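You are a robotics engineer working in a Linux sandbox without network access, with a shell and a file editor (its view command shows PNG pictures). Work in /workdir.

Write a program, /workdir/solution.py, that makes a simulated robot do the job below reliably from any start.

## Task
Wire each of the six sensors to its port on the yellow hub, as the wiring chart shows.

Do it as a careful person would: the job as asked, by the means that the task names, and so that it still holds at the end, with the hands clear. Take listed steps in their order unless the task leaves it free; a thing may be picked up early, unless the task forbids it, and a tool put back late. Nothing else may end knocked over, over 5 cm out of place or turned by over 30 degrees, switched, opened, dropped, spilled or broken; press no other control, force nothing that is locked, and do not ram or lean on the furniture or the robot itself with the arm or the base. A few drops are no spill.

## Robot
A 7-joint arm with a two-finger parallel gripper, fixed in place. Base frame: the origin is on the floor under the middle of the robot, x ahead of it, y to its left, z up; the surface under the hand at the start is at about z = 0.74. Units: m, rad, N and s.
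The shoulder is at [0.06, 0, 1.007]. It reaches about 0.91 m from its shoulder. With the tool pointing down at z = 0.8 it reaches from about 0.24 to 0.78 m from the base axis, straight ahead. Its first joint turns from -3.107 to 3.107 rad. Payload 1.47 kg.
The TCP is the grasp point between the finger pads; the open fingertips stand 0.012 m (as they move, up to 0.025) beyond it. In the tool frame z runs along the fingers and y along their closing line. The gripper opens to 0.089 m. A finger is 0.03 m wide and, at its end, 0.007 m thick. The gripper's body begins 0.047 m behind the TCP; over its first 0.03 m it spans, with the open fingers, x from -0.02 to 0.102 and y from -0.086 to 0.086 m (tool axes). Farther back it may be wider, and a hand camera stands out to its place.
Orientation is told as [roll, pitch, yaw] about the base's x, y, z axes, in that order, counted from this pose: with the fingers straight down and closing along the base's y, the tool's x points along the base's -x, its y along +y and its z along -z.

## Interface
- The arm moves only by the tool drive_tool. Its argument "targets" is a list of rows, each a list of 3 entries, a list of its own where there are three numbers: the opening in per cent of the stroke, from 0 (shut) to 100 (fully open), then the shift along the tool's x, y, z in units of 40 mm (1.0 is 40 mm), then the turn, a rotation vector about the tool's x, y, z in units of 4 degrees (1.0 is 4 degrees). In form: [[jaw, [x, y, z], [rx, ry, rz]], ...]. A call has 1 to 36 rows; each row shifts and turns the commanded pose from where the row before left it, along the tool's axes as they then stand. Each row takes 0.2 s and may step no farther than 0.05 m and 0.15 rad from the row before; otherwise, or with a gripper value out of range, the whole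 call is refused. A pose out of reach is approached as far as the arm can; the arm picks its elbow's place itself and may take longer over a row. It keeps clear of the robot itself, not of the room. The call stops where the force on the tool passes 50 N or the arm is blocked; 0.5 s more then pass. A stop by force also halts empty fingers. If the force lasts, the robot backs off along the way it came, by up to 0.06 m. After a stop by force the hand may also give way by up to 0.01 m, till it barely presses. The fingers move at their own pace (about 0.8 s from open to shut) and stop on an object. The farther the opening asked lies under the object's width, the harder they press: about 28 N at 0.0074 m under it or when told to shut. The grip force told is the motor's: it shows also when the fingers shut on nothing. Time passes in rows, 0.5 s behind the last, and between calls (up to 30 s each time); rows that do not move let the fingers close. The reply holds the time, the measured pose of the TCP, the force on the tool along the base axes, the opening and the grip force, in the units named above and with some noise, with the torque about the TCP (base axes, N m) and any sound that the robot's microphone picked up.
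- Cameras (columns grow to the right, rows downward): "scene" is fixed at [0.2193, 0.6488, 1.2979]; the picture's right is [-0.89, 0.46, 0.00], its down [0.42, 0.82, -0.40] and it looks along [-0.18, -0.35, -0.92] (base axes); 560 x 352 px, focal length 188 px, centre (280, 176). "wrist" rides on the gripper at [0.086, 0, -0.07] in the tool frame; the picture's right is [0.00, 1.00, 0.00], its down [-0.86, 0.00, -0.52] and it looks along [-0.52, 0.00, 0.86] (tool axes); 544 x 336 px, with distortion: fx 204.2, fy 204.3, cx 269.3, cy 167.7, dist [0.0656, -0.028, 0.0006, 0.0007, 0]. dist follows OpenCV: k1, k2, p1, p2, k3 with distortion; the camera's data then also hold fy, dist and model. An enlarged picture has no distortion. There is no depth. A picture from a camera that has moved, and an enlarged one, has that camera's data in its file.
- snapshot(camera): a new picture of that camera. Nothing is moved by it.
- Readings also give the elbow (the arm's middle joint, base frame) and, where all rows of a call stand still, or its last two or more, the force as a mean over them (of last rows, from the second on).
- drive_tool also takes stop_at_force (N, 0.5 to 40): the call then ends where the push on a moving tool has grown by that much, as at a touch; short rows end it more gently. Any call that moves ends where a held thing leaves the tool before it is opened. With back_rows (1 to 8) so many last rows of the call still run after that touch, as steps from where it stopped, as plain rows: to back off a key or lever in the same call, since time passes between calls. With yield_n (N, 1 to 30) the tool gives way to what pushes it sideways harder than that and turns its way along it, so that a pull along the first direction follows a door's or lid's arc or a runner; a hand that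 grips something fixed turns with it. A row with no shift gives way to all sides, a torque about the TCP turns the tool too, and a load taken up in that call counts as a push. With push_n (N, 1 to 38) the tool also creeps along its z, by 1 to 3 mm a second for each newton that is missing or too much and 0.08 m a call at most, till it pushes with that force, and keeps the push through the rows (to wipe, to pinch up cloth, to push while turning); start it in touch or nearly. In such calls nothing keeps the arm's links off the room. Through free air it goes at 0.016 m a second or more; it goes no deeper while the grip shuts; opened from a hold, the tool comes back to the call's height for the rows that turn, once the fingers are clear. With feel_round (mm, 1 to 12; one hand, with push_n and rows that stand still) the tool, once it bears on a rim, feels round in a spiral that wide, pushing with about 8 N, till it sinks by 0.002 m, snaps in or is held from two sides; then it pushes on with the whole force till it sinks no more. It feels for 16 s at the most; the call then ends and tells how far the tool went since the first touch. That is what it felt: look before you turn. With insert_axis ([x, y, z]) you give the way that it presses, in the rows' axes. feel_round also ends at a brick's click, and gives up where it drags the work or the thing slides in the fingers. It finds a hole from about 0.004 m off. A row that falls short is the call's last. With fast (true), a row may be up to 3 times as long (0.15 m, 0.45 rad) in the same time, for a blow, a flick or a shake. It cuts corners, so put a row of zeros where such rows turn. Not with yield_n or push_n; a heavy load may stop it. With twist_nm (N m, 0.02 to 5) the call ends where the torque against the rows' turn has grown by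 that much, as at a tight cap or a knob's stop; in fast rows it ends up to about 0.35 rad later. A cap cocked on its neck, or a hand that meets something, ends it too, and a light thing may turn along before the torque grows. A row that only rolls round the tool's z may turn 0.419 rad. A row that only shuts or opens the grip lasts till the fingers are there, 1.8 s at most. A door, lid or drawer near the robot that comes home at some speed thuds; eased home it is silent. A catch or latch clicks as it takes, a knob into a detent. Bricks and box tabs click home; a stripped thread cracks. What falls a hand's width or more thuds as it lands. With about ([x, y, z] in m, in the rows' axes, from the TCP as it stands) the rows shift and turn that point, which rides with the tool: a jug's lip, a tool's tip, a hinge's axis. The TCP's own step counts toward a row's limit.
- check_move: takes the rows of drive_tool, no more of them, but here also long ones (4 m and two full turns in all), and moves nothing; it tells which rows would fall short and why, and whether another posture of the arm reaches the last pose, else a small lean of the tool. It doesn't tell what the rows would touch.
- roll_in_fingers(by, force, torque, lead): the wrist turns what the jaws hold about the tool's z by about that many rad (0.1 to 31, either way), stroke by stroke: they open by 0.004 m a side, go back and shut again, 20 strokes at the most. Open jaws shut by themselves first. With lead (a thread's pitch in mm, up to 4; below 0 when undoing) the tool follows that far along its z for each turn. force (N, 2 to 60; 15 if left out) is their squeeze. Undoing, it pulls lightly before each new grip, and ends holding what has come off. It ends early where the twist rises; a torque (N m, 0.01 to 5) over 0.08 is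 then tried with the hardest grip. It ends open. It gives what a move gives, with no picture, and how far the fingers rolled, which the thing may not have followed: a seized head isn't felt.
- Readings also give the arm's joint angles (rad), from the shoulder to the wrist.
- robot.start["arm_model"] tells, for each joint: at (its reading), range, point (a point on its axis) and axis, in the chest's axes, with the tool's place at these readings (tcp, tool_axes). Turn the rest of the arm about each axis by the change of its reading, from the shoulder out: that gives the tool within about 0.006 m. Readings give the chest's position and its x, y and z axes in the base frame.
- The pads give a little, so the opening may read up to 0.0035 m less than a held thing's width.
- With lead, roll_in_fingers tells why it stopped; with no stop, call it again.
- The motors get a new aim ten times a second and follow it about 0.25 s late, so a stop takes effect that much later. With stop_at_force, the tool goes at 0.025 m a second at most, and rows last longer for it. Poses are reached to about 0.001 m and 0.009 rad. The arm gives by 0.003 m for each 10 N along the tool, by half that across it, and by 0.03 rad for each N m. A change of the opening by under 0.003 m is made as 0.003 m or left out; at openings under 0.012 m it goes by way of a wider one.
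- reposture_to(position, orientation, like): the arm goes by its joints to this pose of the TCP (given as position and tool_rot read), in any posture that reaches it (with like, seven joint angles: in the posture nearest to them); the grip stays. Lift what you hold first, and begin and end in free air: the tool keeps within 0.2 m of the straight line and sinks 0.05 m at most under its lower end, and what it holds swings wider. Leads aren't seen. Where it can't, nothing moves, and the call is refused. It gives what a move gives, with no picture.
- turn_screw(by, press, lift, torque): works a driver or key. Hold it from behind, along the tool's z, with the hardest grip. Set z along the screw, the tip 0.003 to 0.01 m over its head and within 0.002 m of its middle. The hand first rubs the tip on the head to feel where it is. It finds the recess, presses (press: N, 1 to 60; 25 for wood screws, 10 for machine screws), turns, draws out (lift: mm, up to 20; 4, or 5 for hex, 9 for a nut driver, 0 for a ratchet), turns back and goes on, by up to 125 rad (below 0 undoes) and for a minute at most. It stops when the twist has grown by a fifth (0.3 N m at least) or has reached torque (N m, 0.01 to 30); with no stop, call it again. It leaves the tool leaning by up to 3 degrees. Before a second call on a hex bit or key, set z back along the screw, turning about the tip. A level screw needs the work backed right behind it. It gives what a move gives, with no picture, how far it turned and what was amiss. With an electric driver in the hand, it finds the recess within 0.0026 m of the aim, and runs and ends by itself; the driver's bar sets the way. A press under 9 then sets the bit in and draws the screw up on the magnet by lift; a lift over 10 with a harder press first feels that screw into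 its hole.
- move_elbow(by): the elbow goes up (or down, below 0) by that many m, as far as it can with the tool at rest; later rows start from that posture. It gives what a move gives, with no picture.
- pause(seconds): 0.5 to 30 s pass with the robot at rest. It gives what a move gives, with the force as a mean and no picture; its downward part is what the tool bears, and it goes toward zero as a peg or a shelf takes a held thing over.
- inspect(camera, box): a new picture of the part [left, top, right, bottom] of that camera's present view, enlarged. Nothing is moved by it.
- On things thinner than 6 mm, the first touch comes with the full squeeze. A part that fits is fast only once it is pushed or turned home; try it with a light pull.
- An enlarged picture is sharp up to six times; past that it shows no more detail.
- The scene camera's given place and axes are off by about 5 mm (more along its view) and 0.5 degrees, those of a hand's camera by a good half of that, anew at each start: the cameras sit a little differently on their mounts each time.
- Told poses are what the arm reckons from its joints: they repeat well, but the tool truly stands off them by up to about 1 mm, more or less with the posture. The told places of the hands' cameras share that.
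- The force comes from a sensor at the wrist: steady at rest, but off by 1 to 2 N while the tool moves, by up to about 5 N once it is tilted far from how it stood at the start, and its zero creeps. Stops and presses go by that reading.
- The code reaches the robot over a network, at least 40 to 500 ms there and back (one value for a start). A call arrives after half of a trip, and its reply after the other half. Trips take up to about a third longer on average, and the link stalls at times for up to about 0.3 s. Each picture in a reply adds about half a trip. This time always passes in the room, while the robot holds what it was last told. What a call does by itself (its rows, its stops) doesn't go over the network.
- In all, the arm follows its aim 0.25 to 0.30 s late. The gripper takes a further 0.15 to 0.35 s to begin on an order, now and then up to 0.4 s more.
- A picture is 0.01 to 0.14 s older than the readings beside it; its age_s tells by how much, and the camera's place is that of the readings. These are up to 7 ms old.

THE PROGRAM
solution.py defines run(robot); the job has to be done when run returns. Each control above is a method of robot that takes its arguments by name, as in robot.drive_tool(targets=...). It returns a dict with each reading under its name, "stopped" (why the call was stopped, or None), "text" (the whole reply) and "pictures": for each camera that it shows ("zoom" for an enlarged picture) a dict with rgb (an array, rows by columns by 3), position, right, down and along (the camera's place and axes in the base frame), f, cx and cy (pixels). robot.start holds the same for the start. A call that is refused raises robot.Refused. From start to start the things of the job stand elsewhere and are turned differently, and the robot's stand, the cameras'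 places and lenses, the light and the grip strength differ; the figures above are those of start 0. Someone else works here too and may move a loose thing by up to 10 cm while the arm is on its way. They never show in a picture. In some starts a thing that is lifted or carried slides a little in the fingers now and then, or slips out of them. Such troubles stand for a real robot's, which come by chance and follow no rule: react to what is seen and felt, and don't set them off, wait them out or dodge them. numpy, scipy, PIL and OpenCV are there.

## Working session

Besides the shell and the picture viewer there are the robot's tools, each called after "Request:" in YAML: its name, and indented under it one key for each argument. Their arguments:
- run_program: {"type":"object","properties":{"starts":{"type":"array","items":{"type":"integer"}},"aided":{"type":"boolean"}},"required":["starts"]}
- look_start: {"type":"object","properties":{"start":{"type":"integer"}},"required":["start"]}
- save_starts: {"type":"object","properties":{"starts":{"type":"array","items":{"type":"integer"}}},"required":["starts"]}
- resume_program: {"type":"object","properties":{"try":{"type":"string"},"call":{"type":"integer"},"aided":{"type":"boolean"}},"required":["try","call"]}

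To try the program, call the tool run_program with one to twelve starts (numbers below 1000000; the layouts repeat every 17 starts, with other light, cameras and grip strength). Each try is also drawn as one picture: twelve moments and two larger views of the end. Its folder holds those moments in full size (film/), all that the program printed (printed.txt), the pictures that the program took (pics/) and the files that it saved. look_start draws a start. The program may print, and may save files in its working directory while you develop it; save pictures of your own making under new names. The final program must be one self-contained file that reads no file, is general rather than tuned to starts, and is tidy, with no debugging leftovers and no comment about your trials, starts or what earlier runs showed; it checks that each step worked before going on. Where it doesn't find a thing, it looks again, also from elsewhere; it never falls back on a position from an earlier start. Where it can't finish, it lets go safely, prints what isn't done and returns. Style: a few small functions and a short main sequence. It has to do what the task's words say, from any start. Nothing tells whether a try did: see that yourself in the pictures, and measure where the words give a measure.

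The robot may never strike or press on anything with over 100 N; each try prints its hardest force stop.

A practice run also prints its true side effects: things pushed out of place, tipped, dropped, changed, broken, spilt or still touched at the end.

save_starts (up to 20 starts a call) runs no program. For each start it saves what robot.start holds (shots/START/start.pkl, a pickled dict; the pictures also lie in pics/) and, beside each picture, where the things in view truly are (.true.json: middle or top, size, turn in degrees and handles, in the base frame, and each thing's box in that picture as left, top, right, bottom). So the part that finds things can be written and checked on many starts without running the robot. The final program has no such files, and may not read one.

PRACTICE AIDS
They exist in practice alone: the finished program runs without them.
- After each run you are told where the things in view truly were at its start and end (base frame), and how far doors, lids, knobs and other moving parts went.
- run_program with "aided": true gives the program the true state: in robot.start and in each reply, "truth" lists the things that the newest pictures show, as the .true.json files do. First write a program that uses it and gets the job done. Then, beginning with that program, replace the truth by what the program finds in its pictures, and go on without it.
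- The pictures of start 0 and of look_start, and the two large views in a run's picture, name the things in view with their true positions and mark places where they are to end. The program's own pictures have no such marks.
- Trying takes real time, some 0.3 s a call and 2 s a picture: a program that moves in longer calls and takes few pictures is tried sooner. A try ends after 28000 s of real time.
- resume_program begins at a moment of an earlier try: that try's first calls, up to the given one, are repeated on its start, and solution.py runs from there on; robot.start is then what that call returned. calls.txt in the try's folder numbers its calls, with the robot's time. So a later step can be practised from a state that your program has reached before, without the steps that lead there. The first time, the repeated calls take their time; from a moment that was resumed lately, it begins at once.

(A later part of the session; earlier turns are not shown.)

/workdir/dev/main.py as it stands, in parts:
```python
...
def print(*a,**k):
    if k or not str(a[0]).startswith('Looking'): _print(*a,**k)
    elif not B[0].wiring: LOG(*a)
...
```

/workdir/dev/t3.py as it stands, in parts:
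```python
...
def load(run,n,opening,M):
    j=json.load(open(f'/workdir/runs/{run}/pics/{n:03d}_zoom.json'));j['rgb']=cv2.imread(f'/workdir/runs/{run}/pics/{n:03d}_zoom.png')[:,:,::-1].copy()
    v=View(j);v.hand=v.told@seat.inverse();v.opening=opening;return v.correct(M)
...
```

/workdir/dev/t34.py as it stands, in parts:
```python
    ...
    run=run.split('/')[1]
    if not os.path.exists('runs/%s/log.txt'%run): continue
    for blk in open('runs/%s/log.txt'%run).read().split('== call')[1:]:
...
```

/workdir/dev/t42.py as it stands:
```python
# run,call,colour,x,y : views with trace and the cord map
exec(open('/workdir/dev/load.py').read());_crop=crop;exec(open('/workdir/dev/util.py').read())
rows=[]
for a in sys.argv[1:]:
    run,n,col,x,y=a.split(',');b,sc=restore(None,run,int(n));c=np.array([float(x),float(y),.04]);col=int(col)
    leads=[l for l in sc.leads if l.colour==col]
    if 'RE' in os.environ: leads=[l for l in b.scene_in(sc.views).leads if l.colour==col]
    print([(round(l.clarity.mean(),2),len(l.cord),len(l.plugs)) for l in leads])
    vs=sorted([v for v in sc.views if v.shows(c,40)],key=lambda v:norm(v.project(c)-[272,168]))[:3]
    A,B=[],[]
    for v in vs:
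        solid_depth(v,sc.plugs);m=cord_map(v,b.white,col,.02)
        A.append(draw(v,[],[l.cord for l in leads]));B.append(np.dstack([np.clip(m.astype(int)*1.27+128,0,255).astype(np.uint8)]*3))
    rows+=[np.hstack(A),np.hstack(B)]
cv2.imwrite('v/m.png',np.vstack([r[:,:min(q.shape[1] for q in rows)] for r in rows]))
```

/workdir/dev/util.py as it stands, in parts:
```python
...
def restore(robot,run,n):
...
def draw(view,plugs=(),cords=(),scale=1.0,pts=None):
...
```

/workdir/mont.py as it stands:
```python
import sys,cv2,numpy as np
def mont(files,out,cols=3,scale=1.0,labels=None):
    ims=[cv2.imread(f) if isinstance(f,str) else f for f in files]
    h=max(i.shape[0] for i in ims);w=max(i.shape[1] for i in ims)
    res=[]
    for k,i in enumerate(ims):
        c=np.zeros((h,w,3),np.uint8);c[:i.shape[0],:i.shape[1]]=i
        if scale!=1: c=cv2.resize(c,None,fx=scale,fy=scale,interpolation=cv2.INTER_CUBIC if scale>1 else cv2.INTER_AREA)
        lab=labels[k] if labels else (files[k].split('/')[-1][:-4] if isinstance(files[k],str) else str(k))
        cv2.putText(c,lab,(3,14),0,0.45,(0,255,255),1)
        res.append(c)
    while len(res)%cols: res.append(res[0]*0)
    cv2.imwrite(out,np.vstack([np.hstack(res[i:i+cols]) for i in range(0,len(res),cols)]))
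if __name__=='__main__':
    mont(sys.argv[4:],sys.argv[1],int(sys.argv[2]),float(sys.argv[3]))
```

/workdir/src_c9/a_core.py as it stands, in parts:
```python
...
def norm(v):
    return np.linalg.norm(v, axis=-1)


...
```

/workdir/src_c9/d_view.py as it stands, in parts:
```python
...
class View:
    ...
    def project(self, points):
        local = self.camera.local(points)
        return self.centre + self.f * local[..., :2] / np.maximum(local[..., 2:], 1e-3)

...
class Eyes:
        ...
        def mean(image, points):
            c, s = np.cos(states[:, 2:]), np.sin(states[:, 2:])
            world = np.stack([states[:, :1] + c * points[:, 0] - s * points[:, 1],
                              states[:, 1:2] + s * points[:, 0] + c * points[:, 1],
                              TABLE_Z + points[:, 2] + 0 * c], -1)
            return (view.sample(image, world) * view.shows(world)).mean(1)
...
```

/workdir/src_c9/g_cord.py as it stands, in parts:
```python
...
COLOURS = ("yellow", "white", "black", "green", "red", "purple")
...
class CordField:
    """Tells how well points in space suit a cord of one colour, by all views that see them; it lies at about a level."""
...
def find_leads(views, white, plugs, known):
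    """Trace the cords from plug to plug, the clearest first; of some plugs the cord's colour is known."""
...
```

View /workdir/v/m.png

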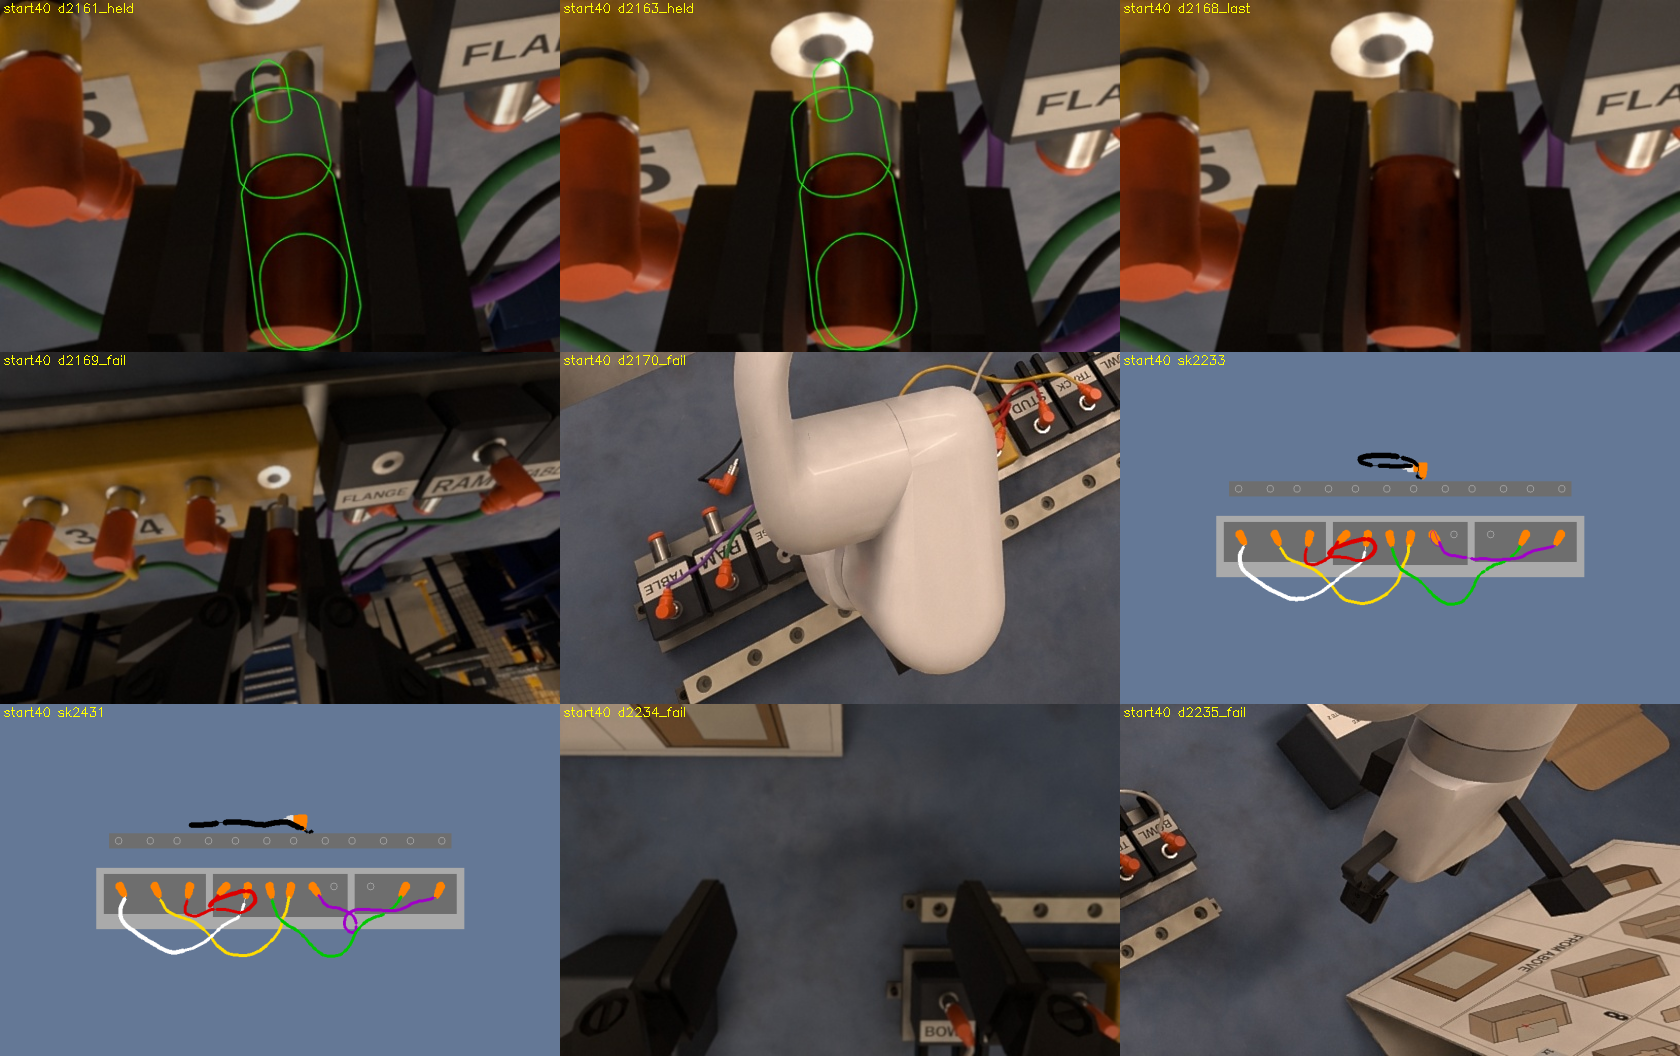

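```bash
cd /workdir && cat src/e_plug.py src/f_edge.py; python3 dev/t42.py 036_start40,2233,2,0.07,-0.06 036_start40,2233,2,-0.05,-0.13
```

```text
# ---------------------------------------------------------------- finding plugs

class Orange:
    """The orange of a view: its depth from the edge in pixels, its outline, and the bare table around it."""

    def __init__(self, view):
        rgb = view.smooth()
        hue, warm, _ = colour_terms(rgb)
        redness = rgb[..., 0] - rgb[..., 1]
        tinted = (hue > 0.33 * warm - 0.10) & (hue < 0.45) & (warm > 0.2)
        core = cv2.morphologyEx((tinted & (warm > 0.42) & (redness > 18)).astype(np.uint8), cv2.MORPH_OPEN, np.ones((3, 3)))
        level = cv2.dilate(redness * core, np.ones((5, 5)))
        share = np.where(level > 0, redness / np.maximum(level, 1), 0) * ((hue > 0.33 * warm - 0.13) & (hue < 0.5))
        fine = (cv2.resize(share.astype(np.float32), None, fx=2, fy=2) > 0.52).astype(np.uint8)
        fine |= cv2.resize(cv2.erode(core, np.ones((3, 3))), None, fx=2, fy=2, interpolation=cv2.INTER_NEAREST)
        signed = (cv2.distanceTransform(fine, cv2.DIST_L2, 5) - cv2.distanceTransform(1 - fine, cv2.DIST_L2, 5)) / 2
        self.depth = np.clip(cv2.resize(signed, None, fx=0.5, fy=0.5, interpolation=cv2.INTER_AREA), -99, 99)
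        contours = [c[::2, 0] for c in cv2.findContours(fine, cv2.RETR_LIST, cv2.CHAIN_APPROX_NONE)[0] if len(c) > 16]
        pixels = np.vstack(contours + [np.zeros((0, 2))]) / 2 - 0.25
        pixels = pixels[((pixels > 1) & (pixels < np.array(rgb.shape[1::-1]) - 2)).all(1)]
        self.outline = pixels
        self.table = ((rgb[..., 2] > 1.08 * rgb[..., 0] + 3) & (rgb[..., 1] > rgb[..., 0] + 2)
                      & (rgb[..., 2] > 0.95 * rgb[..., 1]) & (rgb[..., 2] > 30)).astype(np.uint8)

    @staticmethod
    def of(view):
        if "orange" not in view.cache:
            view.cache["orange"] = Orange(view)
        return view.cache["orange"]


FAN = np.arange(24) * np.pi / 12


def silhouette(plug, eyes, rays, parts=(BODY, BOOT)):
    """How far rays pass outside the plug, and the slope of that by the plug's shift and turn."""
    best, slopes = np.full(len(rays), np.inf), np.zeros((len(rays), 6))
    every, offset = np.arange(len(rays)), eyes - plug.p
    for index, outline in parts:
        axis = plug.R[:, index]
        across = unit(np.cross(rays, axis))
        along = np.cross(rays, across)
        lift = np.outer(along @ axis, np.sin(FAN))
        support = lift[..., None] * outline[:, 0] + np.sqrt(np.maximum(1 - lift ** 2, 0))[..., None] * outline[:, 1]
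        gaps = np.outer((across * offset).sum(1), np.cos(FAN)) + np.outer((along * offset).sum(1), np.sin(FAN)) - support.max(2)
        k = gaps.argmax(1)
        normal = across * np.cos(FAN[k, None]) + along * np.sin(FAN[k, None])
        height, radius = outline[support[every, k].argmax(1)].T
        touch = height[:, None] * axis + radius[:, None] * unit(normal - np.outer(normal @ axis, axis))
        nearer = gaps[every, k] < best
        best[nearer] = gaps[every, k][nearer]
        slopes[nearer] = -np.c_[normal, np.cross(touch, normal)][nearer]
    return best, slopes


def outline_rays(views, centre, count, others=()):
    """Rays through the orange outline round a place, without those that belong to other plugs."""
    eyes, rays = [np.zeros((0, 3))], [np.zeros((0, 3))]
    for view in views:
        pixels = Orange.of(view).outline
        pixels = pixels[norm(pixels - view.project(centre)) * view.pixel_size(centre) < 27 * MM]
        pixels = pixels[::max(1, len(pixels) // count)]
        rays.append(view.rays(pixels))
        eyes.append(np.tile(view.camera.p, (len(pixels), 1)))
    eyes, rays = np.vstack(eyes), np.vstack(rays)
    for other in others:
        if norm(other.p - centre) < 0.08:
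            free = silhouette(other, eyes, rays)[0] > MM
            eyes, rays = eyes[free], rays[free]
    return eyes, rays


def belief_terms(belief, plug):
    """What a belief adds to a fit's equations; it is a pose, axes, and how far the shift and the turn along these may be off."""
    pose, axes, spread = belief
    frame = np.kron(np.eye(2), axes)
    trust = frame @ np.diag(np.asarray(spread) ** -2.0) @ frame.T
    return trust, trust @ np.r_[pose.p - plug.p, turn_vector(pose.R @ plug.R.T)]


def fit_plug(plug, eyes, rays, scales, belief=None):
    for scale in scales:
        gaps, slopes = silhouette(plug, eyes, rays)
        weight = 1 / (1 + (gaps / np.where(gaps > 0, 1.5 * scale, scale)) ** 2) ** 2
        trust, back = (0, 0) if belief is None else belief_terms(belief, plug)
        normal = slopes.T @ (slopes * weight[:, None]) + np.diag([0.1] * 3 + [3e-5] * 3) + trust * (2 * MM) ** 2
        plug = plug.nudged(1.3 * np.linalg.solve(normal, back * (2 * MM) ** 2 - slopes.T @ (gaps * weight)))
    return plug


def part_distance(points, parts):
    """Rough distance of points in the plug's frame from some of its parts."""
    best = np.inf
    for index, outline in parts:
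        along = points[..., index]
        radial = np.sqrt(np.maximum((points ** 2).sum(-1) - along ** 2, 0)) - np.interp(along, *outline.T)
        beyond = np.maximum(outline[0, 0] - along, along - outline[-1, 0])
        best = np.minimum(best, np.hypot(np.maximum(radial, 0), np.maximum(beyond, 0)) + np.minimum(np.maximum(radial, beyond), 0))
    return best


def plug_skin(parts, spacing):
    """Points on the surface of parts of a plug."""
    points = []
    for index, outline in parts:
        for along in np.linspace(outline[0, 0], outline[-1, 0], int(np.ptp(outline[:, 0]) / spacing) + 2):
            radius = np.interp(along, *outline.T)
            angles = np.linspace(0, 2 * np.pi, max(4, int(2 * np.pi * radius / spacing)), endpoint=False)
            points.append(np.roll(np.c_[np.full(len(angles), along), radius * np.cos(angles), radius * np.sin(angles)], index, 1))
    return np.vstack(points)


ORANGE_SKIN = plug_skin((BODY, BOOT), 2.5 * MM) * 0.95
METAL_SKIN = plug_skin((COLLAR, PIN), 3 * MM) * [0.7, 0.7, 0.97]
PLUG_SKIN = plug_skin((BODY, BOOT, COLLAR, PIN), 2.5 * MM)
PLUG_CORE = np.array([[0, 0, 1.5, 7], [0, 0, -4, 7], [0, 0, -9.5, 7], [7, 0, 0, 6], [12, 0, 0, 5.5], [17, 0, 0, 3.8]]) * MM
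TURNS = Rotation.random(120, random_state=0).as_matrix()


def plug_score(plug, views, eyes, rays):
    """How well a plug at this pose explains the views: about 1 for a clear one, under 0.3 for none."""
    gaps = silhouette(plug, eyes, rays)[0]
    outline = np.exp(-(gaps / (0.6 * MM)) ** 2).sum()
    seen = orange = bare = metal = 0.0
    for view in views:
        skin, shaft, look = plug(ORANGE_SKIN), plug(METAL_SKIN), Orange.of(view)
        visible = view.sees(skin)
        seen += visible.mean()
        orange += (visible & (view.sample(look.depth, skin) > -0.5)).mean()
        bare += (visible * view.sample(look.table, skin)).mean()
        metal += (view.sees(shaft) * view.sample(look.table, shaft)).mean()
    if seen < 1.2:
        return 0.0
    sunk = max(0.0, -box_distance(plug(ORANGE_SKIN), SOLIDS[[0, 1, 2, 4, -1]]).min() - 1.5 * MM)
    sunk += max(0.0, -plug(PIN_TIP)[2])
    own = np.exp(-(np.maximum(gaps, 0) / (4 * MM)) ** 2).sum()
    return (0.6 * orange - 3 * bare - 0.3 * metal) / seen + 0.5 * outline / (own + 5) - sunk / (10 * MM)


def plug_places(views):
    """Places that lie deep inside orange in most views that see them, the likeliest first."""
    places = []
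    heights = np.arange(4, 110, 1.5) * MM
    for view in views:
        depth = Orange.of(view).depth
        ridge = (depth >= cv2.dilate(depth, np.ones((5, 5))) - 0.25) & (depth * view.camera.p[2] / view.f > 2.5 * MM)
        pixels = np.argwhere(ridge)[:, ::-1]
        pixels = pixels[np.unique(pixels // 5, axis=0, return_index=True)[1]]
        rays = view.rays(pixels)
        places.append(view.camera.p + rays[:, None] * ((heights - view.camera.p[2]) / rays[:, 2:])[..., None])
    places = np.vstack(places).reshape(-1, 3)
    places = places[box_distance(places, SOLIDS) > 2 * MM]
    total, count, eyes = np.zeros(len(places)), np.zeros(len(places)), []
    for view in views:
        visible = view.sees(places)
        depth = view.sample(Orange.of(view).depth, places) * view.pixel_size(places)
        total += visible * np.clip(depth / (6 * MM), -0.7, 1.1)
        count += visible
        eyes.append(visible[:, None] * unit(places - view.camera.p))
    spread = count - norm(np.sum(eyes, 0))
    score = np.where(spread > 0.01, total / (count + 0.5), 0)
    order = np.argsort(-score)
    return places[order[score[order] > 0.25]]


def views_of(views, place, most=5):
    """The views that show a place best, one from each standpoint."""
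    ranked = sorted((v for v in views if v.sees(place[None])[0]),
                    key=lambda v: (not v.shows(place, 20 * MM / v.pixel_size(place)), v.pixel_size(place)))
    chosen = []
    for view in ranked:
        if all(norm(view.camera.p - other.camera.p) > 0.01 for other in chosen):
            chosen.append(view)
    return chosen[:most]


def fit_many(places, turns, eyes, rays, scales):
    """Fit a plug made of balls to the rays, from many poses at once; gives the poses and how well each does."""
    side = unit(np.cross(rays, EX + 0.1 * EY))
    flat = np.stack([side, np.cross(rays, side)], 1).astype(np.float32)
    origin = np.einsum("nij,nj->ni", flat, eyes - places[0]).astype(np.float32)
    shifts, every = places - places[0], np.arange(len(places))[:, None]
    for scale in scales:
        arms = np.einsum("hij,kj->hki", turns, PLUG_CORE[:, :3])
        away = origin - ((arms + shifts[:, None]).astype(np.float32) @ flat.reshape(-1, 3).T).reshape(arms.shape[:2] + origin.shape)
        gaps = np.hypot(away[..., 0], away[..., 1]) - PLUG_CORE[:, 3:].astype(np.float32)
        k = gaps.argmin(1)
        gaps, away = gaps[every, k, np.arange(len(rays))], unit(away[every, k, np.arange(len(rays))])
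        normal = away[..., :1] * flat[:, 0] + away[..., 1:] * flat[:, 1]
        slopes = np.concatenate([normal, np.cross(arms[every, k], normal)], -1)
        weight = 1 / (1 + (gaps / scale) ** 2) ** 1.5
        weighted = (slopes * weight[..., None]).transpose(0, 2, 1)
        steps = 1.3 * np.linalg.solve(weighted @ slopes + np.diag([0.5] * 3 + [1e-4] * 3), weighted @ gaps[..., None])[..., 0]
        shifts, turns = shifts + steps[:, :3], Rotation.from_rotvec(steps[:, 3:]).as_matrix() @ turns
    return shifts + places[0], turns, weight.mean(1)


def search_plug(views, place, others):
    """The best pose for a plug that has some part at this place, with its score."""
    eyes, rays = outline_rays(views, place, 130 // len(views), others)
    if len(rays) < 20:
        return None, 0.0
    places, turns, merit = fit_many(place - TURNS @ np.array([3, 0, -3]) * MM, TURNS, eyes, rays,
                                    np.array([5, 4, 3, 3, 2, 2, 1.5, 1.5, 1.2]) * MM)
    cores = places[:, None] + np.einsum("hij,kj->hki", turns, PLUG_CORE[:, :3])
    for view in views:
        depth = view.sample(Orange.of(view).depth, cores) * view.pixel_size(place)
        merit -= np.clip(PLUG_CORE[:, 3] - depth, 0, 8 * MM).mean(-1) / (20 * MM * len(views))
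    starts = []
    for k in np.argsort(-merit):
        if len(starts) < 6 and all(norm(cores[k] - cores[other]).max() > 5 * MM for other in starts):
            starts.append(k)
    fits = [fit_plug(Pose(places[k], turns[k]), eyes, rays, np.array([2, 1.5, 1.2, 1, 0.8, 0.8]) * MM) for k in starts]
    return refine_plug(max(fits, key=lambda fit: plug_score(fit, views, eyes, rays)), views, others)


def refine_plug(plug, views, others):
    eyes, rays = outline_rays(views, plug.p, 110, others)
    plug = fit_plug(plug, eyes, rays, np.array([1.5, 1, 1, 0.7, 0.7, 0.5, 0.5, 0.5]) * MM)
    return plug, plug_score(plug, views, eyes, rays)


def orange_share(plug, views):
    """How much of a plug at this pose shows as orange in the views."""
    skin = plug(ORANGE_SKIN)
    seen = [view.sees(skin) for view in views]
    return sum((s & (v.sample(Orange.of(v).depth, skin) > -1)).sum() for v, s in zip(views, seen)) / (np.sum(seen) + 10)


def unexplained(places, plug, views):
    """The places that do not owe their orange to this plug."""
    near, chosen = norm(places - plug.p) < 0.05, views_of(views, plug.p)
    hits = np.zeros(len(places))
    for view in chosen:
        hits[near] += silhouette(plug, np.tile(view.camera.p, (near.sum(), 1)), unit(places[near] - view.camera.p))[0] < MM
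    return places[hits < max(2, len(chosen) - 1)]


def find_plugs(views, known):
    """Poses of the plugs in the views, other than the known ones."""
    places, found = plug_places(views), list(known)
    for plug in known:
        places = unexplained(places, plug, views)
    for _ in range(50):
        if not len(places):
            break
        place = places[0]
        chosen = views_of(views, place)
        fresh = [v for v in chosen if all(silhouette(p, v.camera.p[None], unit(place - v.camera.p)[None])[0][0] > 0 for p in found)]
        if len(fresh) >= 2:
            plug, score = search_plug(chosen, place, found)
            if score > 0.45 and all(part_distance(p.local(plug(PLUG_CORE[:, :3])), (BODY, BOOT)).min() > MM for p in found):
                found.append(plug)
                places = unexplained(places, plug, views)
        places = places[norm(places - place) > 6 * MM]
    return found[len(known):]


# ---------------------------------------------------------------- measuring a plug closely

def rim(index, along, radius, count=24):
    angles = np.arange(count) * 2 * np.pi / count
    return np.roll(np.c_[np.full(count, along), radius * np.cos(angles), radius * np.sin(angles)], index, 1)


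RIMS = [np.vstack([rim(index, *ring) for ring in outline]) for index, outline in PARTS] + [rim(2, *BODY[1][-1])]


def plug_contour(plug, view):
    """Points on the edges of a plug that the view should show, with the outward direction of each."""
    eye, points, normals = plug.local(view.camera.p), [], []
    for corners in RIMS[:4 + int(eye[2] > 0.25 * norm(eye))]:
        hull = corners[cv2.convexHull(view.project(plug(corners)).astype(np.float32), returnPoints=False)[:, 0]]
        sides = np.roll(hull, -1, 0) - hull
        across = np.cross(sides, unit(hull - eye))
        ends = np.cumsum(norm(across))
        marks = np.arange(0.5 * MM, ends[-1], MM)
        k = np.searchsorted(ends, marks)
        points.append(hull[k] + sides[k] * (1 - (ends[k] - marks) / norm(across[k]))[:, None])
        normals.append(unit(across[k]) * np.sign((across[k] * (hull[k] - corners.mean(0))).sum(1))[:, None])
    points, normals = np.vstack(points), np.vstack(normals)
    sight = (points + 0.3 * MM * normals)[:, None] + unit(eye - points)[:, None] * np.arange(0.5, 40, 2)[:, None] * MM
    clear = (part_distance(sight, PARTS).min(1) > 0) & view.sees(plug(points))
    return plug(points[clear]), normals[clear] @ plug.R.T


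def edge_offsets(view, points, normals, search):
    """How far along its normal the clearest edge lies from each point, and how clear it is (0 to 1)."""
    if "log" not in view.cache:
        view.cache["log"] = np.log(view.smooth() + 12)
    cell = max(0.12 * MM, 0.6 * np.median(view.pixel_size(points)))
    steps = np.arange(-int(search / cell) - 2, int(search / cell) + 3) * cell
    profile = view.sample(view.cache["log"], points[:, None] + normals[:, None] * steps[:, None])
    change = profile[:, 2:] - profile[:, :-2]
    slope = norm(change - 0.6 * change.mean(-1, keepdims=True))
    best = (np.sqrt(slope) * np.exp(-0.5 * (steps[1:-1] / search) ** 2))[:, 1:-1].argmax(1) + 1
    three = np.array([slope[np.arange(len(points)), best + k] for k in (-1, 0, 1)])
    fine = np.clip(0.5 * (three[0] - three[2]) / np.minimum(three[0] - 2 * three[1] + three[2], -1e-6), -1, 1)
    return steps[best + 1] + fine * cell, three[1] ** 2 / (three[1] ** 2 + 0.06 ** 2)


def fit_edges(plug, views, searches, belief):
    """Draw a plug's pose to the edges in some views; gives it with the share of its edges that are found."""
    found = 0.0
    for search in searches:
        slopes, offsets, clear = [], [], []
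        for view in views:
            points, normals = plug_contour(plug, view)
            if len(points) > 10:
                slopes.append(np.c_[normals, np.cross(points - plug.p, normals)])
                for values, new in zip((offsets, clear), edge_offsets(view, points, normals, search)):
                    values.append(new)
        if not slopes:
            return plug, 0.0
        slopes, offsets, clear = np.vstack(slopes), np.concatenate(offsets), np.concatenate(clear)
        found = np.mean(clear * np.exp(-(offsets / (0.4 * MM)) ** 2))
        weight = clear / (1 + (2.5 * offsets / search) ** 2) / (1.5 * MM) ** 2
        normal, pull = slopes.T @ (slopes * weight[:, None]), slopes.T @ (offsets * weight)
        trust, back = belief_terms(belief, plug)
        plug = plug.nudged(np.linalg.solve(normal + trust + np.diag([2e5] * 3 + [30] * 3), pull + back))
    return plug, found


SEARCHES = np.array([2, 2, 1.5, 1.2, 1, 0.8, 0.6, 0.5, 0.5]) * MM


def fit_held(guess, view):
    """The pose of a plug between the fingers, where it may have turned; gives it with the share of its edges that are found."""
    by_boot, axes = view.opening < 11 * MM, view.hand.R
    spread, pivot = [0.0015, 0.0005, 0.003, 0.3 if by_boot else 0.05, 0.3, 0.03], guess(EX * 12 * MM * by_boot)
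    eyes, rays = outline_rays([view], guess([0, 0, -5 * MM]), 200)

    def fit_from(start, belief):
        plug, found = fit_edges(start, [view], SEARCHES, belief)
        gaps = silhouette(plug, eyes, rays)[0] / MM
        on_outline = np.sum(np.exp(-(gaps / 0.6) ** 2) / 2 - np.clip(gaps / 1.5, 0, 1)) / (len(gaps) + 1)
        as_guessed = np.exp(-(norm(plug(PIN_TIP) - guess(PIN_TIP)) / (2 * MM)) ** 2)
        return found + on_outline + 0.07 * as_guessed, plug, found, belief

    fits, turns = [], grid(np.arange(-2, 3) * 0.25 if by_boot else [0], np.arange(-4, 5) * 0.18, [0])
    for some in (turns[norm(turns) < 0.32], turns[norm(turns) >= 0.32]):
        for spin in some:
            belief = guess.turned(axes @ spin, pivot), axes, spread
            outlined = fit_plug(belief[0], eyes, rays, np.array([3, 2, 1.5, 1, 0.7, 0.5]) * MM, belief)
            fits += [fit_from(start, belief) for start in (belief[0], outlined)]
        _, plug, found, belief = max(fits, key=lambda fit: fit[0])
        for pitch, depth in grid([-0.07, 0, 0.07], [-1.5 * MM, 0, 1.5 * MM]):
            start = plug.turned(axes[:, 1] * pitch, plug.p).moved(depth * unit(plug.p - view.camera.p))
            fits.append(fit_from(start, belief))
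        _, plug, found, _ = max(fits, key=lambda fit: fit[0])
        if found > 0.65:
            break
    return plug, found
[(np.float64(0.1), 66, 1)]
[(np.float64(0.1), 66, 1)]
```

View /workdir/v/m.png

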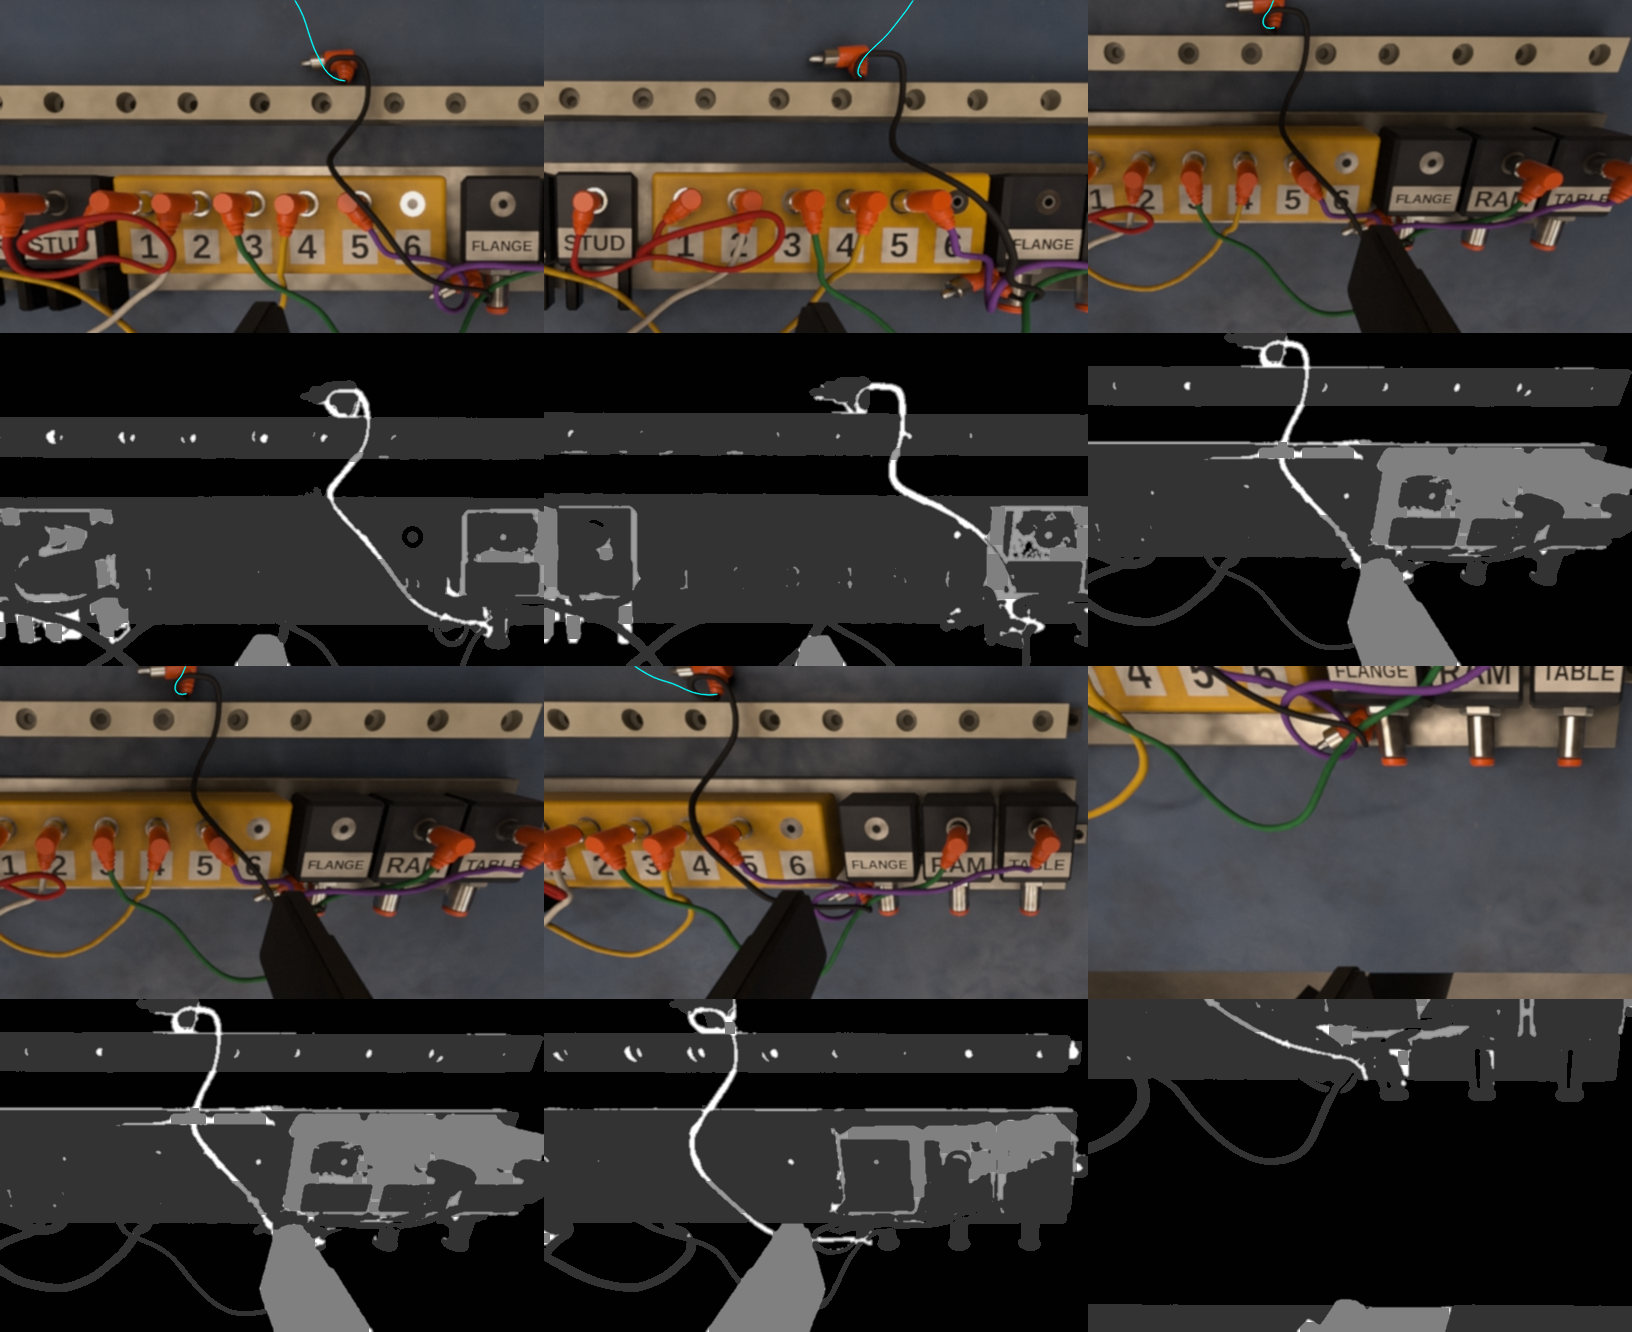

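```bash
cd /workdir && cat > dev/t62.py <<'E'
import glob,re,collections
rows=[]
for f in sorted(glob.glob('runs/03[4-6]_start*/log.txt')):
    for l in open(f):
        if l.startswith('== call'):
            n=int(l.split()[2]);views=int(re.search(r'views (\d+)',l)[1])
            ls=re.findall(r'([a-z])(\d):(-?[\d.]+)',l)
            if views==38: rows.append((f.split('/')[1],n,{c:(int(k),float(v)) for c,k,v in ls}))
print(len(rows))
for c in 'ywbgrp':
    v=[r[2].get(c,(0,-1))[1] for r in rows];print(c,[sum(x<t for x in v) for t in (0,.15,.25,.35,.45)])
cnt=collections.Counter()
for run,n,d in rows:
    for c in 'ywbgrp':
        if d.get(c,(0,-1))[1]<0.25: cnt[run,c]+=1
print(sorted(cnt.items(),key=lambda t:-t[1]))
E
python3 dev/t62.py; cat dev/t45.py; cat src/d_view.py | sed -n 1,75p
```

```text
275
y [0, 0, 1, 9, 23]
w [0, 4, 53, 80, 107]
b [4, 12, 22, 55, 94]
g [0, 0, 1, 2, 3]
r [0, 0, 0, 3, 14]
p [0, 0, 0, 0, 3]
[(('036_start42', 'w'), 15), (('036_start39', 'w'), 14), (('036_start49', 'w'), 13), (('036_start40', 'b'), 10), (('036_start49', 'b'), 7), (('036_start48', 'w'), 6), (('036_start46', 'b'), 5), (('036_start41', 'w'), 3), (('036_start43', 'w'), 2), (('036_start44', 'g'), 1), (('036_start49', 'y'), 1)]
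# retrace all leads; before/after sketches + one picture
exec(open('/workdir/dev/load.py').read());_crop=crop;exec(open('/workdir/dev/util.py').read())
rows=[]
for a in sys.argv[1:]:
    run,n=a.split(',');b,sc=restore(None,run,int(n));t=time.time();s2=b.scene_in(sc.views)
    print(a,'%.1fs'%(time.time()-t),[' '.join('%s%d:%.2f'%(COLOURS[l.colour][0],len(l.plugs),l.clarity.mean()) for l in sorted(s.leads,key=lambda l:l.colour)) for s in (sc,s2)])
    xs=np.arange(80,-220,-1.4)*MM;ys=np.arange(340,-340,-1.4)*MM
    G=np.stack(np.meshgrid(xs,ys,[.05],indexing='ij'),-1).reshape(len(xs),len(ys),3)
    acc=np.zeros(G.shape);w=np.zeros(G.shape[:2])
    for v in sc.views:
        k=v.sees(G+EZ*MM)*np.exp(-(norm(G-v.camera.p)/.03)**2+65)+1e-200;acc+=v.sample(v.smooth(),G)*k[...,None];w+=k
    im=(acc/w[...,None])[:,:,::-1].astype(np.uint8).copy()
    rows.append(np.hstack([im]+[cv2.resize(sketch(s.leads,s.plugs)[220:520,140:820],im.shape[1::-1],interpolation=cv2.INTER_AREA) for s in (sc,s2)]))
cv2.imwrite('v/m.png',np.vstack(rows))


# ---------------------------------------------------------------- pictures

class View:
    """An undistorted picture with its camera, and the hand as it stood then."""

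    def __init__(self, picture, hand=ORIGIN, opening=0.0):
        self.rgb = picture["rgb"]
        self.f, self.centre = picture["f"], np.array([picture["cx"], picture["cy"]])
        axes = np.array([picture["right"], picture["down"], picture["along"]]).T
        self.told = self.camera = Pose(picture["position"], Rotation.from_matrix(axes).as_matrix())
        self.told_hand, self.hand, self.opening = hand, hand, opening
        self.cache = {}

    def placed(self, frame, mount):
        """Express the view in a frame, with the camera set right by how it truly sits on the hand."""
        self.camera, self.hand = frame.inverse() @ self.told @ mount, frame.inverse() @ self.told_hand
        return self

    def project(self, points):
        local = self.camera.local(points)
        return self.centre + self.f * local[..., :2] / np.maximum(local[..., 2:], 1e-3)

    def rays(self, pixels):
        flat = (np.asarray(pixels) - self.centre) / self.f
        return unit(np.concatenate([flat, np.ones(flat.shape[:-1] + (1,))], -1)) @ self.camera.R.T

    def pixel_size(self, points):
        return self.camera.local(points)[..., 2] / self.f

    def shows(self, points, margin=0):
        pixels = self.project(points)
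        return ((pixels >= margin) & (pixels <= np.array(self.rgb.shape[1::-1]) - 1 - margin)).all(-1)

    def sample(self, image, points):
        """Values of an image of this view at some points in space."""
        pixels = self.project(points).astype(np.float32).reshape(-1, 2)
        count = len(pixels)
        pixels = np.resize(pixels, (-(-count // 1024), 1024, 2))
        values = cv2.remap(image, pixels, None, cv2.INTER_LINEAR, borderMode=cv2.BORDER_REPLICATE)
        return values.reshape((-1,) + image.shape[2:])[:count].reshape(np.shape(points)[:-1] + image.shape[2:])

    def behind_fingers(self, points):
        boxes = finger_boxes(self.opening) + np.array([[-MM], [MM]])
        return boxes_hide(self.hand.local(self.camera.p), self.hand.local(points), boxes)

    def sees(self, points):
        """Whether points are in the picture and hidden neither by the board nor by the fingers."""
        behind_board = boxes_hide(self.camera.p, points, BLOCKS + np.array([[MM], [-MM]]))
        return self.shows(points) & ~behind_board & ~self.behind_fingers(points)

    def smooth(self):
        return cv2.GaussianBlur(self.rgb.astype(np.float32), (0, 0), 0.7)


class Eyes:
    """Takes enlarged pictures with the wrist camera, in the arm's working frame."""

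    def __init__(self, robot, arm):
        self.robot, self.arm = robot, arm
        self.lens = robot.start["pictures"]["wrist"]
        self.seat = arm.told.inverse() @ View(self.lens).told
        self.mount = ORIGIN

    def look_at(self, point, zoom):
        lens, size = self.lens, np.array(self.lens["rgb"].shape[1::-1])
        local = (self.arm.pose @ self.seat @ self.mount).local(point)
        flat = local[:2] / max(local[2], 1e-3)
        square = min(flat @ flat, 2.0)
        k1, k2 = lens.get("dist", [0, 0])[:2]
        pixel = np.array([lens["cx"], lens["cy"]]) + lens["f"] * flat * (1 + k1 * square + k2 * square ** 2)
        half = size / zoom / 2
        pixel = np.clip(pixel, half, size - half)
        reply = self.robot.inspect(camera="wrist", box=np.r_[pixel - half, pixel + half].tolist())
```

```bash
cd /workdir && cat > dev/t63.py <<'E'
# run,call,colour,x,y ... : retrace with variants; draws on two views each
exec(open('/workdir/dev/load.py').read());exec(open('/workdir/dev/util.py').read())
if os.environ.get('VAR'): exec(open('/workdir/dev/%s.py'%os.environ['VAR']).read())
CASES='''036_start42,1536,1,-0.02,-0.12 036_start42,1867,1,-0.02,-0.12 036_start40,2233,2,0.05,-0.08 036_start40,2564,2,0.05,-0.08'''.split()
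import re
def pick(run,c,k):
    L=[]
    for l in open('runs/%s/log.txt'%run):
        if l.startswith('== call') and 'views 38' in l:
            d={a:float(v) for a,_,v in re.findall(r'([a-z])(\d):(-?[\d.]+)',l)}
            if d.get(c,-1)<0.25: L.append(int(l.split()[2]))
    return ['%s,%d,%d'%(run,L[int(i*(len(L)-1))],'ywbgrp'.index(c)) for i in k]
CASES+=pick('036_start39','w',[0,1])+pick('036_start49','w',[0,1])+pick('036_start49','b',[0,1])+pick('036_start48','w',[0,1])+pick('036_start46','b',[0,1])+pick('036_start41','w',[.5])+pick('036_start43','w',[0])
if sys.argv[1:]: CASES=[CASES[int(k)] if k.isdigit() else k for k in sys.argv[1:]]
ims=[]
for a in CASES:
    run,n,col=a.split(',')[:3];col=int(col);b,sc=restore(None,run,int(n));t=time.time()
    known={p:b.colours[s] for s,p in b.seated.items()}
    leads=find_leads(sc.views,b.white,sc.plugs,known)
    f=lambda L:' '.join('%s%d:%.2f'%(COLOURS[l.colour][0],len(l.plugs),l.clarity.mean()) for l in sorted(L,key=lambda l:l.colour))
    mine=[l for l in leads if l.colour==col]
    print(a,'%.1fs'%(time.time()-t),f(sc.leads),'|',f(leads),'zmax',[int(l.cord[:,2].max()*1e3) for l in mine],flush=True)
    c=np.mean([p.p for l in mine for p in l.plugs],0)-[.02,0,0] if mine else np.zeros(3)
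    vs=[v for v in sc.views if v.camera.p[0]<0.12 and v.camera.p[0]>-0.1]
    v=min(vs,key=lambda v:norm(v.project(c)-[272,150]))
    im=draw(v,[],[l.cord for l in mine],0.78);cv2.putText(im,a,(3,12),0,.4,(0,255,255));ims.append(im[:258,:420])
ims+=[ims[0]*0]*(-len(ims)%4)
cv2.imwrite('v/%s.png'%os.environ.get('OUT','m'),np.vstack([np.hstack(ims[i:i+4]) for i in range(0,len(ims),4)]))
E
cat > dev/v1.py <<'E'
_call=CordField.__call__
CordField.__call__=lambda s,p:_call(s,p)-6*np.maximum(p[:,2]-s.ceiling+0.045,0)
E
cat > dev/v2.py <<'E'
exec(open('/workdir/dev/v1.py').read())
_trace=trace
def trace(field,plug,steps,ends=(),width=250):
    r=_trace(field,plug,steps,ends,width)
    return r if r[0]>0.3 or width<250 else _trace(field,plug,steps,ends,1500)
E
(VAR=v1 OUT=m1 python3 dev/t63.py > /tmp/o1 2>&1 &) ; VAR=v2 OUT=m2 timeout 560 python3 dev/t63.py > /tmp/o2 2>&1; cat /tmp/o1; echo; cat /tmp/o2
```

```text
036_start42,1536,1,-0.02,-0.12 7.2s y2:0.61 w2:0.16 b2:0.79 g2:0.61 r2:0.57 p2:0.71 | y2:0.61 w2:0.07 b2:0.79 g2:0.60 r2:0.57 p2:0.71 zmax [97]
036_start42,1867,1,-0.02,-0.12 7.4s y2:0.61 w2:0.13 b2:0.71 g2:0.52 r2:0.52 p2:0.73 | y2:0.61 w2:0.13 b2:0.71 g2:0.58 r2:0.53 p2:0.73 zmax [93]
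036_start40,2233,2,0.05,-0.08 5.6s y2:0.68 w2:0.48 b1:0.10 g2:0.72 r2:0.50 p2:0.43 | y2:0.68 w2:0.48 b1:0.03 g2:0.72 r2:0.46 p2:0.43 zmax [94]
036_start40,2564,2,0.05,-0.08 5.6s y2:0.70 w2:0.47 b1:0.06 g2:0.72 r2:0.50 p2:0.59 | y2:0.70 w2:0.47 g2:0.72 r2:0.47 p2:0.59 zmax []
036_start39,806,1 7.0s y2:0.57 w2:0.22 b2:0.77 g2:0.82 r2:0.80 p2:0.86 | y2:0.57 w2:0.19 b2:0.77 g2:0.82 r2:0.80 p2:0.86 zmax [111]
036_start39,2233,1 6.9s y2:0.42 w2:0.24 b2:0.58 g2:0.75 r2:0.61 p2:0.73 | y2:0.42 w2:0.24 b2:0.58 g2:0.75 r2:0.61 p2:0.73 zmax [104]
036_start49,928,1 7.4s y2:0.56 w2:0.23 b2:0.35 g2:0.77 r2:0.83 p2:0.72 | y2:0.56 w2:0.15 b2:0.35 g2:0.77 r2:0.83 p2:0.73 zmax [107]
036_start49,2918,1 7.6s y2:0.53 w2:0.21 g2:0.62 r2:0.76 p2:0.81 | y2:0.53 w2:0.14 g2:0.62 r2:0.76 p2:0.81 zmax [103]
036_start49,2317,2 7.7s y2:0.54 w2:0.24 b2:0.19 g2:0.62 r2:0.80 p2:0.74 | y2:0.54 w2:0.16 b2:0.20 g2:0.63 r2:0.80 p2:0.74 zmax [72]
036_start49,2918,2 7.6s y2:0.53 w2:0.21 g2:0.62 r2:0.76 p2:0.81 | y2:0.53 w2:0.14 g2:0.62 r2:0.76 p2:0.81 zmax []
036_start48,2049,1 7.3s y2:0.78 w2:0.24 b2:0.35 g2:0.71 r2:0.72 p2:0.72 | y2:0.78 w2:0.23 b2:0.35 g2:0.68 r2:0.72 p2:0.72 zmax [95]
036_start48,2879,1 7.2s y2:0.71 w2:0.15 b2:0.38 g2:0.70 r2:0.80 p2:0.71 | y2:0.71 w2:0.15 b2:0.38 g2:0.70 r2:0.80 p2:0.71 zmax [99]
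036_start46,1994,2 6.9s y2:0.36 w2:0.58 b2:0.20 g2:0.80 r2:0.79 p2:0.60 | y2:0.35 w2:0.58 b2:0.20 g2:0.80 r2:0.79 p2:0.60 zmax [74]
036_start46,2437,2 7.5s y2:0.39 w2:0.58 b2:0.21 g2:0.66 r2:0.29 p2:0.57 | y2:0.39 w2:0.58 b2:0.21 g2:0.66 r2:0.29 p2:0.57 zmax [78]
036_start41,1845,1 6.6s y2:0.74 w2:0.13 b2:0.80 g2:0.68 r2:0.51 p2:0.70 | y2:0.74 w2:0.23 b2:0.80 g2:0.67 r2:0.51 p2:0.70 zmax [108]
036_start43,1351,1 7.4s y2:0.66 w2:0.23 b2:0.64 g2:0.72 r2:0.86 p2:0.83 | y2:0.66 w2:0.20 b2:0.64 g2:0.72 r2:0.86 p2:0.83 zmax [92]

036_start42,1536,1,-0.02,-0.12 16.9s y2:0.61 w2:0.16 b2:0.79 g2:0.61 r2:0.57 p2:0.71 | y2:0.61 w2:0.19 b2:0.79 g2:0.62 r2:0.57 p2:0.71 zmax [75]
036_start42,1867,1,-0.02,-0.12 12.0s y2:0.61 w2:0.13 b2:0.71 g2:0.52 r2:0.52 p2:0.73 | y2:0.61 w2:0.30 b2:0.71 g2:0.58 r2:0.53 p2:0.73 zmax [72]
036_start40,2233,2,0.05,-0.08 9.5s y2:0.68 w2:0.48 b1:0.10 g2:0.72 r2:0.50 p2:0.43 | y2:0.68 w2:0.48 b1:0.55 g2:0.72 r2:0.46 p2:0.46 zmax [94]
036_start40,2564,2,0.05,-0.08 7.5s y2:0.70 w2:0.47 b1:0.06 g2:0.72 r2:0.50 p2:0.59 | y2:0.70 w2:0.47 b1:0.55 g2:0.72 r2:0.47 p2:0.59 zmax [93]
036_start39,806,1 14.2s y2:0.57 w2:0.22 b2:0.77 g2:0.82 r2:0.80 p2:0.86 | y2:0.57 w2:0.18 b2:0.77 g2:0.82 r2:0.80 p2:0.86 zmax [114]
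036_start39,2233,1 11.5s y2:0.42 w2:0.24 b2:0.58 g2:0.75 r2:0.61 p2:0.73 | y2:0.42 w2:0.25 b2:0.58 g2:0.75 r2:0.61 p2:0.73 zmax [103]
036_start49,928,1 13.9s y2:0.56 w2:0.23 b2:0.35 g2:0.77 r2:0.83 p2:0.72 | y2:0.61 w2:0.44 b2:0.35 g2:0.77 r2:0.83 p2:0.73 zmax [72]
036_start49,2918,1 15.4s y2:0.53 w2:0.21 g2:0.62 r2:0.76 p2:0.81 | y2:0.53 w2:0.45 b2:0.20 g2:0.62 r2:0.76 p2:0.81 zmax [74]
036_start49,2317,2 15.1s y2:0.54 w2:0.24 b2:0.19 g2:0.62 r2:0.80 p2:0.74 | y2:0.54 w2:0.44 b2:0.20 g2:0.63 r2:0.80 p2:0.74 zmax [72]
036_start49,2918,2 16.3s y2:0.53 w2:0.21 g2:0.62 r2:0.76 p2:0.81 | y2:0.53 w2:0.45 b2:0.20 g2:0.62 r2:0.76 p2:0.81 zmax [73]
036_start48,2049,1 11.4s y2:0.78 w2:0.24 b2:0.35 g2:0.71 r2:0.72 p2:0.72 | y2:0.78 w2:0.27 b2:0.36 g2:0.68 r2:0.72 p2:0.72 zmax [95]
036_start48,2879,1 11.7s y2:0.71 w2:0.15 b2:0.38 g2:0.70 r2:0.80 p2:0.71 | y2:0.71 w2:0.16 b2:0.38 g2:0.70 r2:0.80 p2:0.71 zmax [102]
036_start46,1994,2 17.3s y2:0.36 w2:0.58 b2:0.20 g2:0.80 r2:0.79 p2:0.60 | y2:0.36 w2:0.58 b2:0.21 g2:0.80 r2:0.79 p2:0.60 zmax [75]
036_start46,2437,2 19.0s y2:0.39 w2:0.58 b2:0.21 g2:0.66 r2:0.29 p2:0.57 | y2:0.39 w2:0.58 b2:0.21 g2:0.66 r2:0.41 p2:0.57 zmax [72]
036_start41,1845,1 8.2s y2:0.74 w2:0.13 b2:0.80 g2:0.68 r2:0.51 p2:0.70 | y2:0.74 w2:0.33 b2:0.80 g2:0.67 r2:0.51 p2:0.70 zmax [76]
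036_start43,1351,1 12.2s y2:0.66 w2:0.23 b2:0.64 g2:0.72 r2:0.86 p2:0.83 | y2:0.66 w2:0.25 b2:0.64 g2:0.72 r2:0.86 p2:0.83 zmax [96]
```

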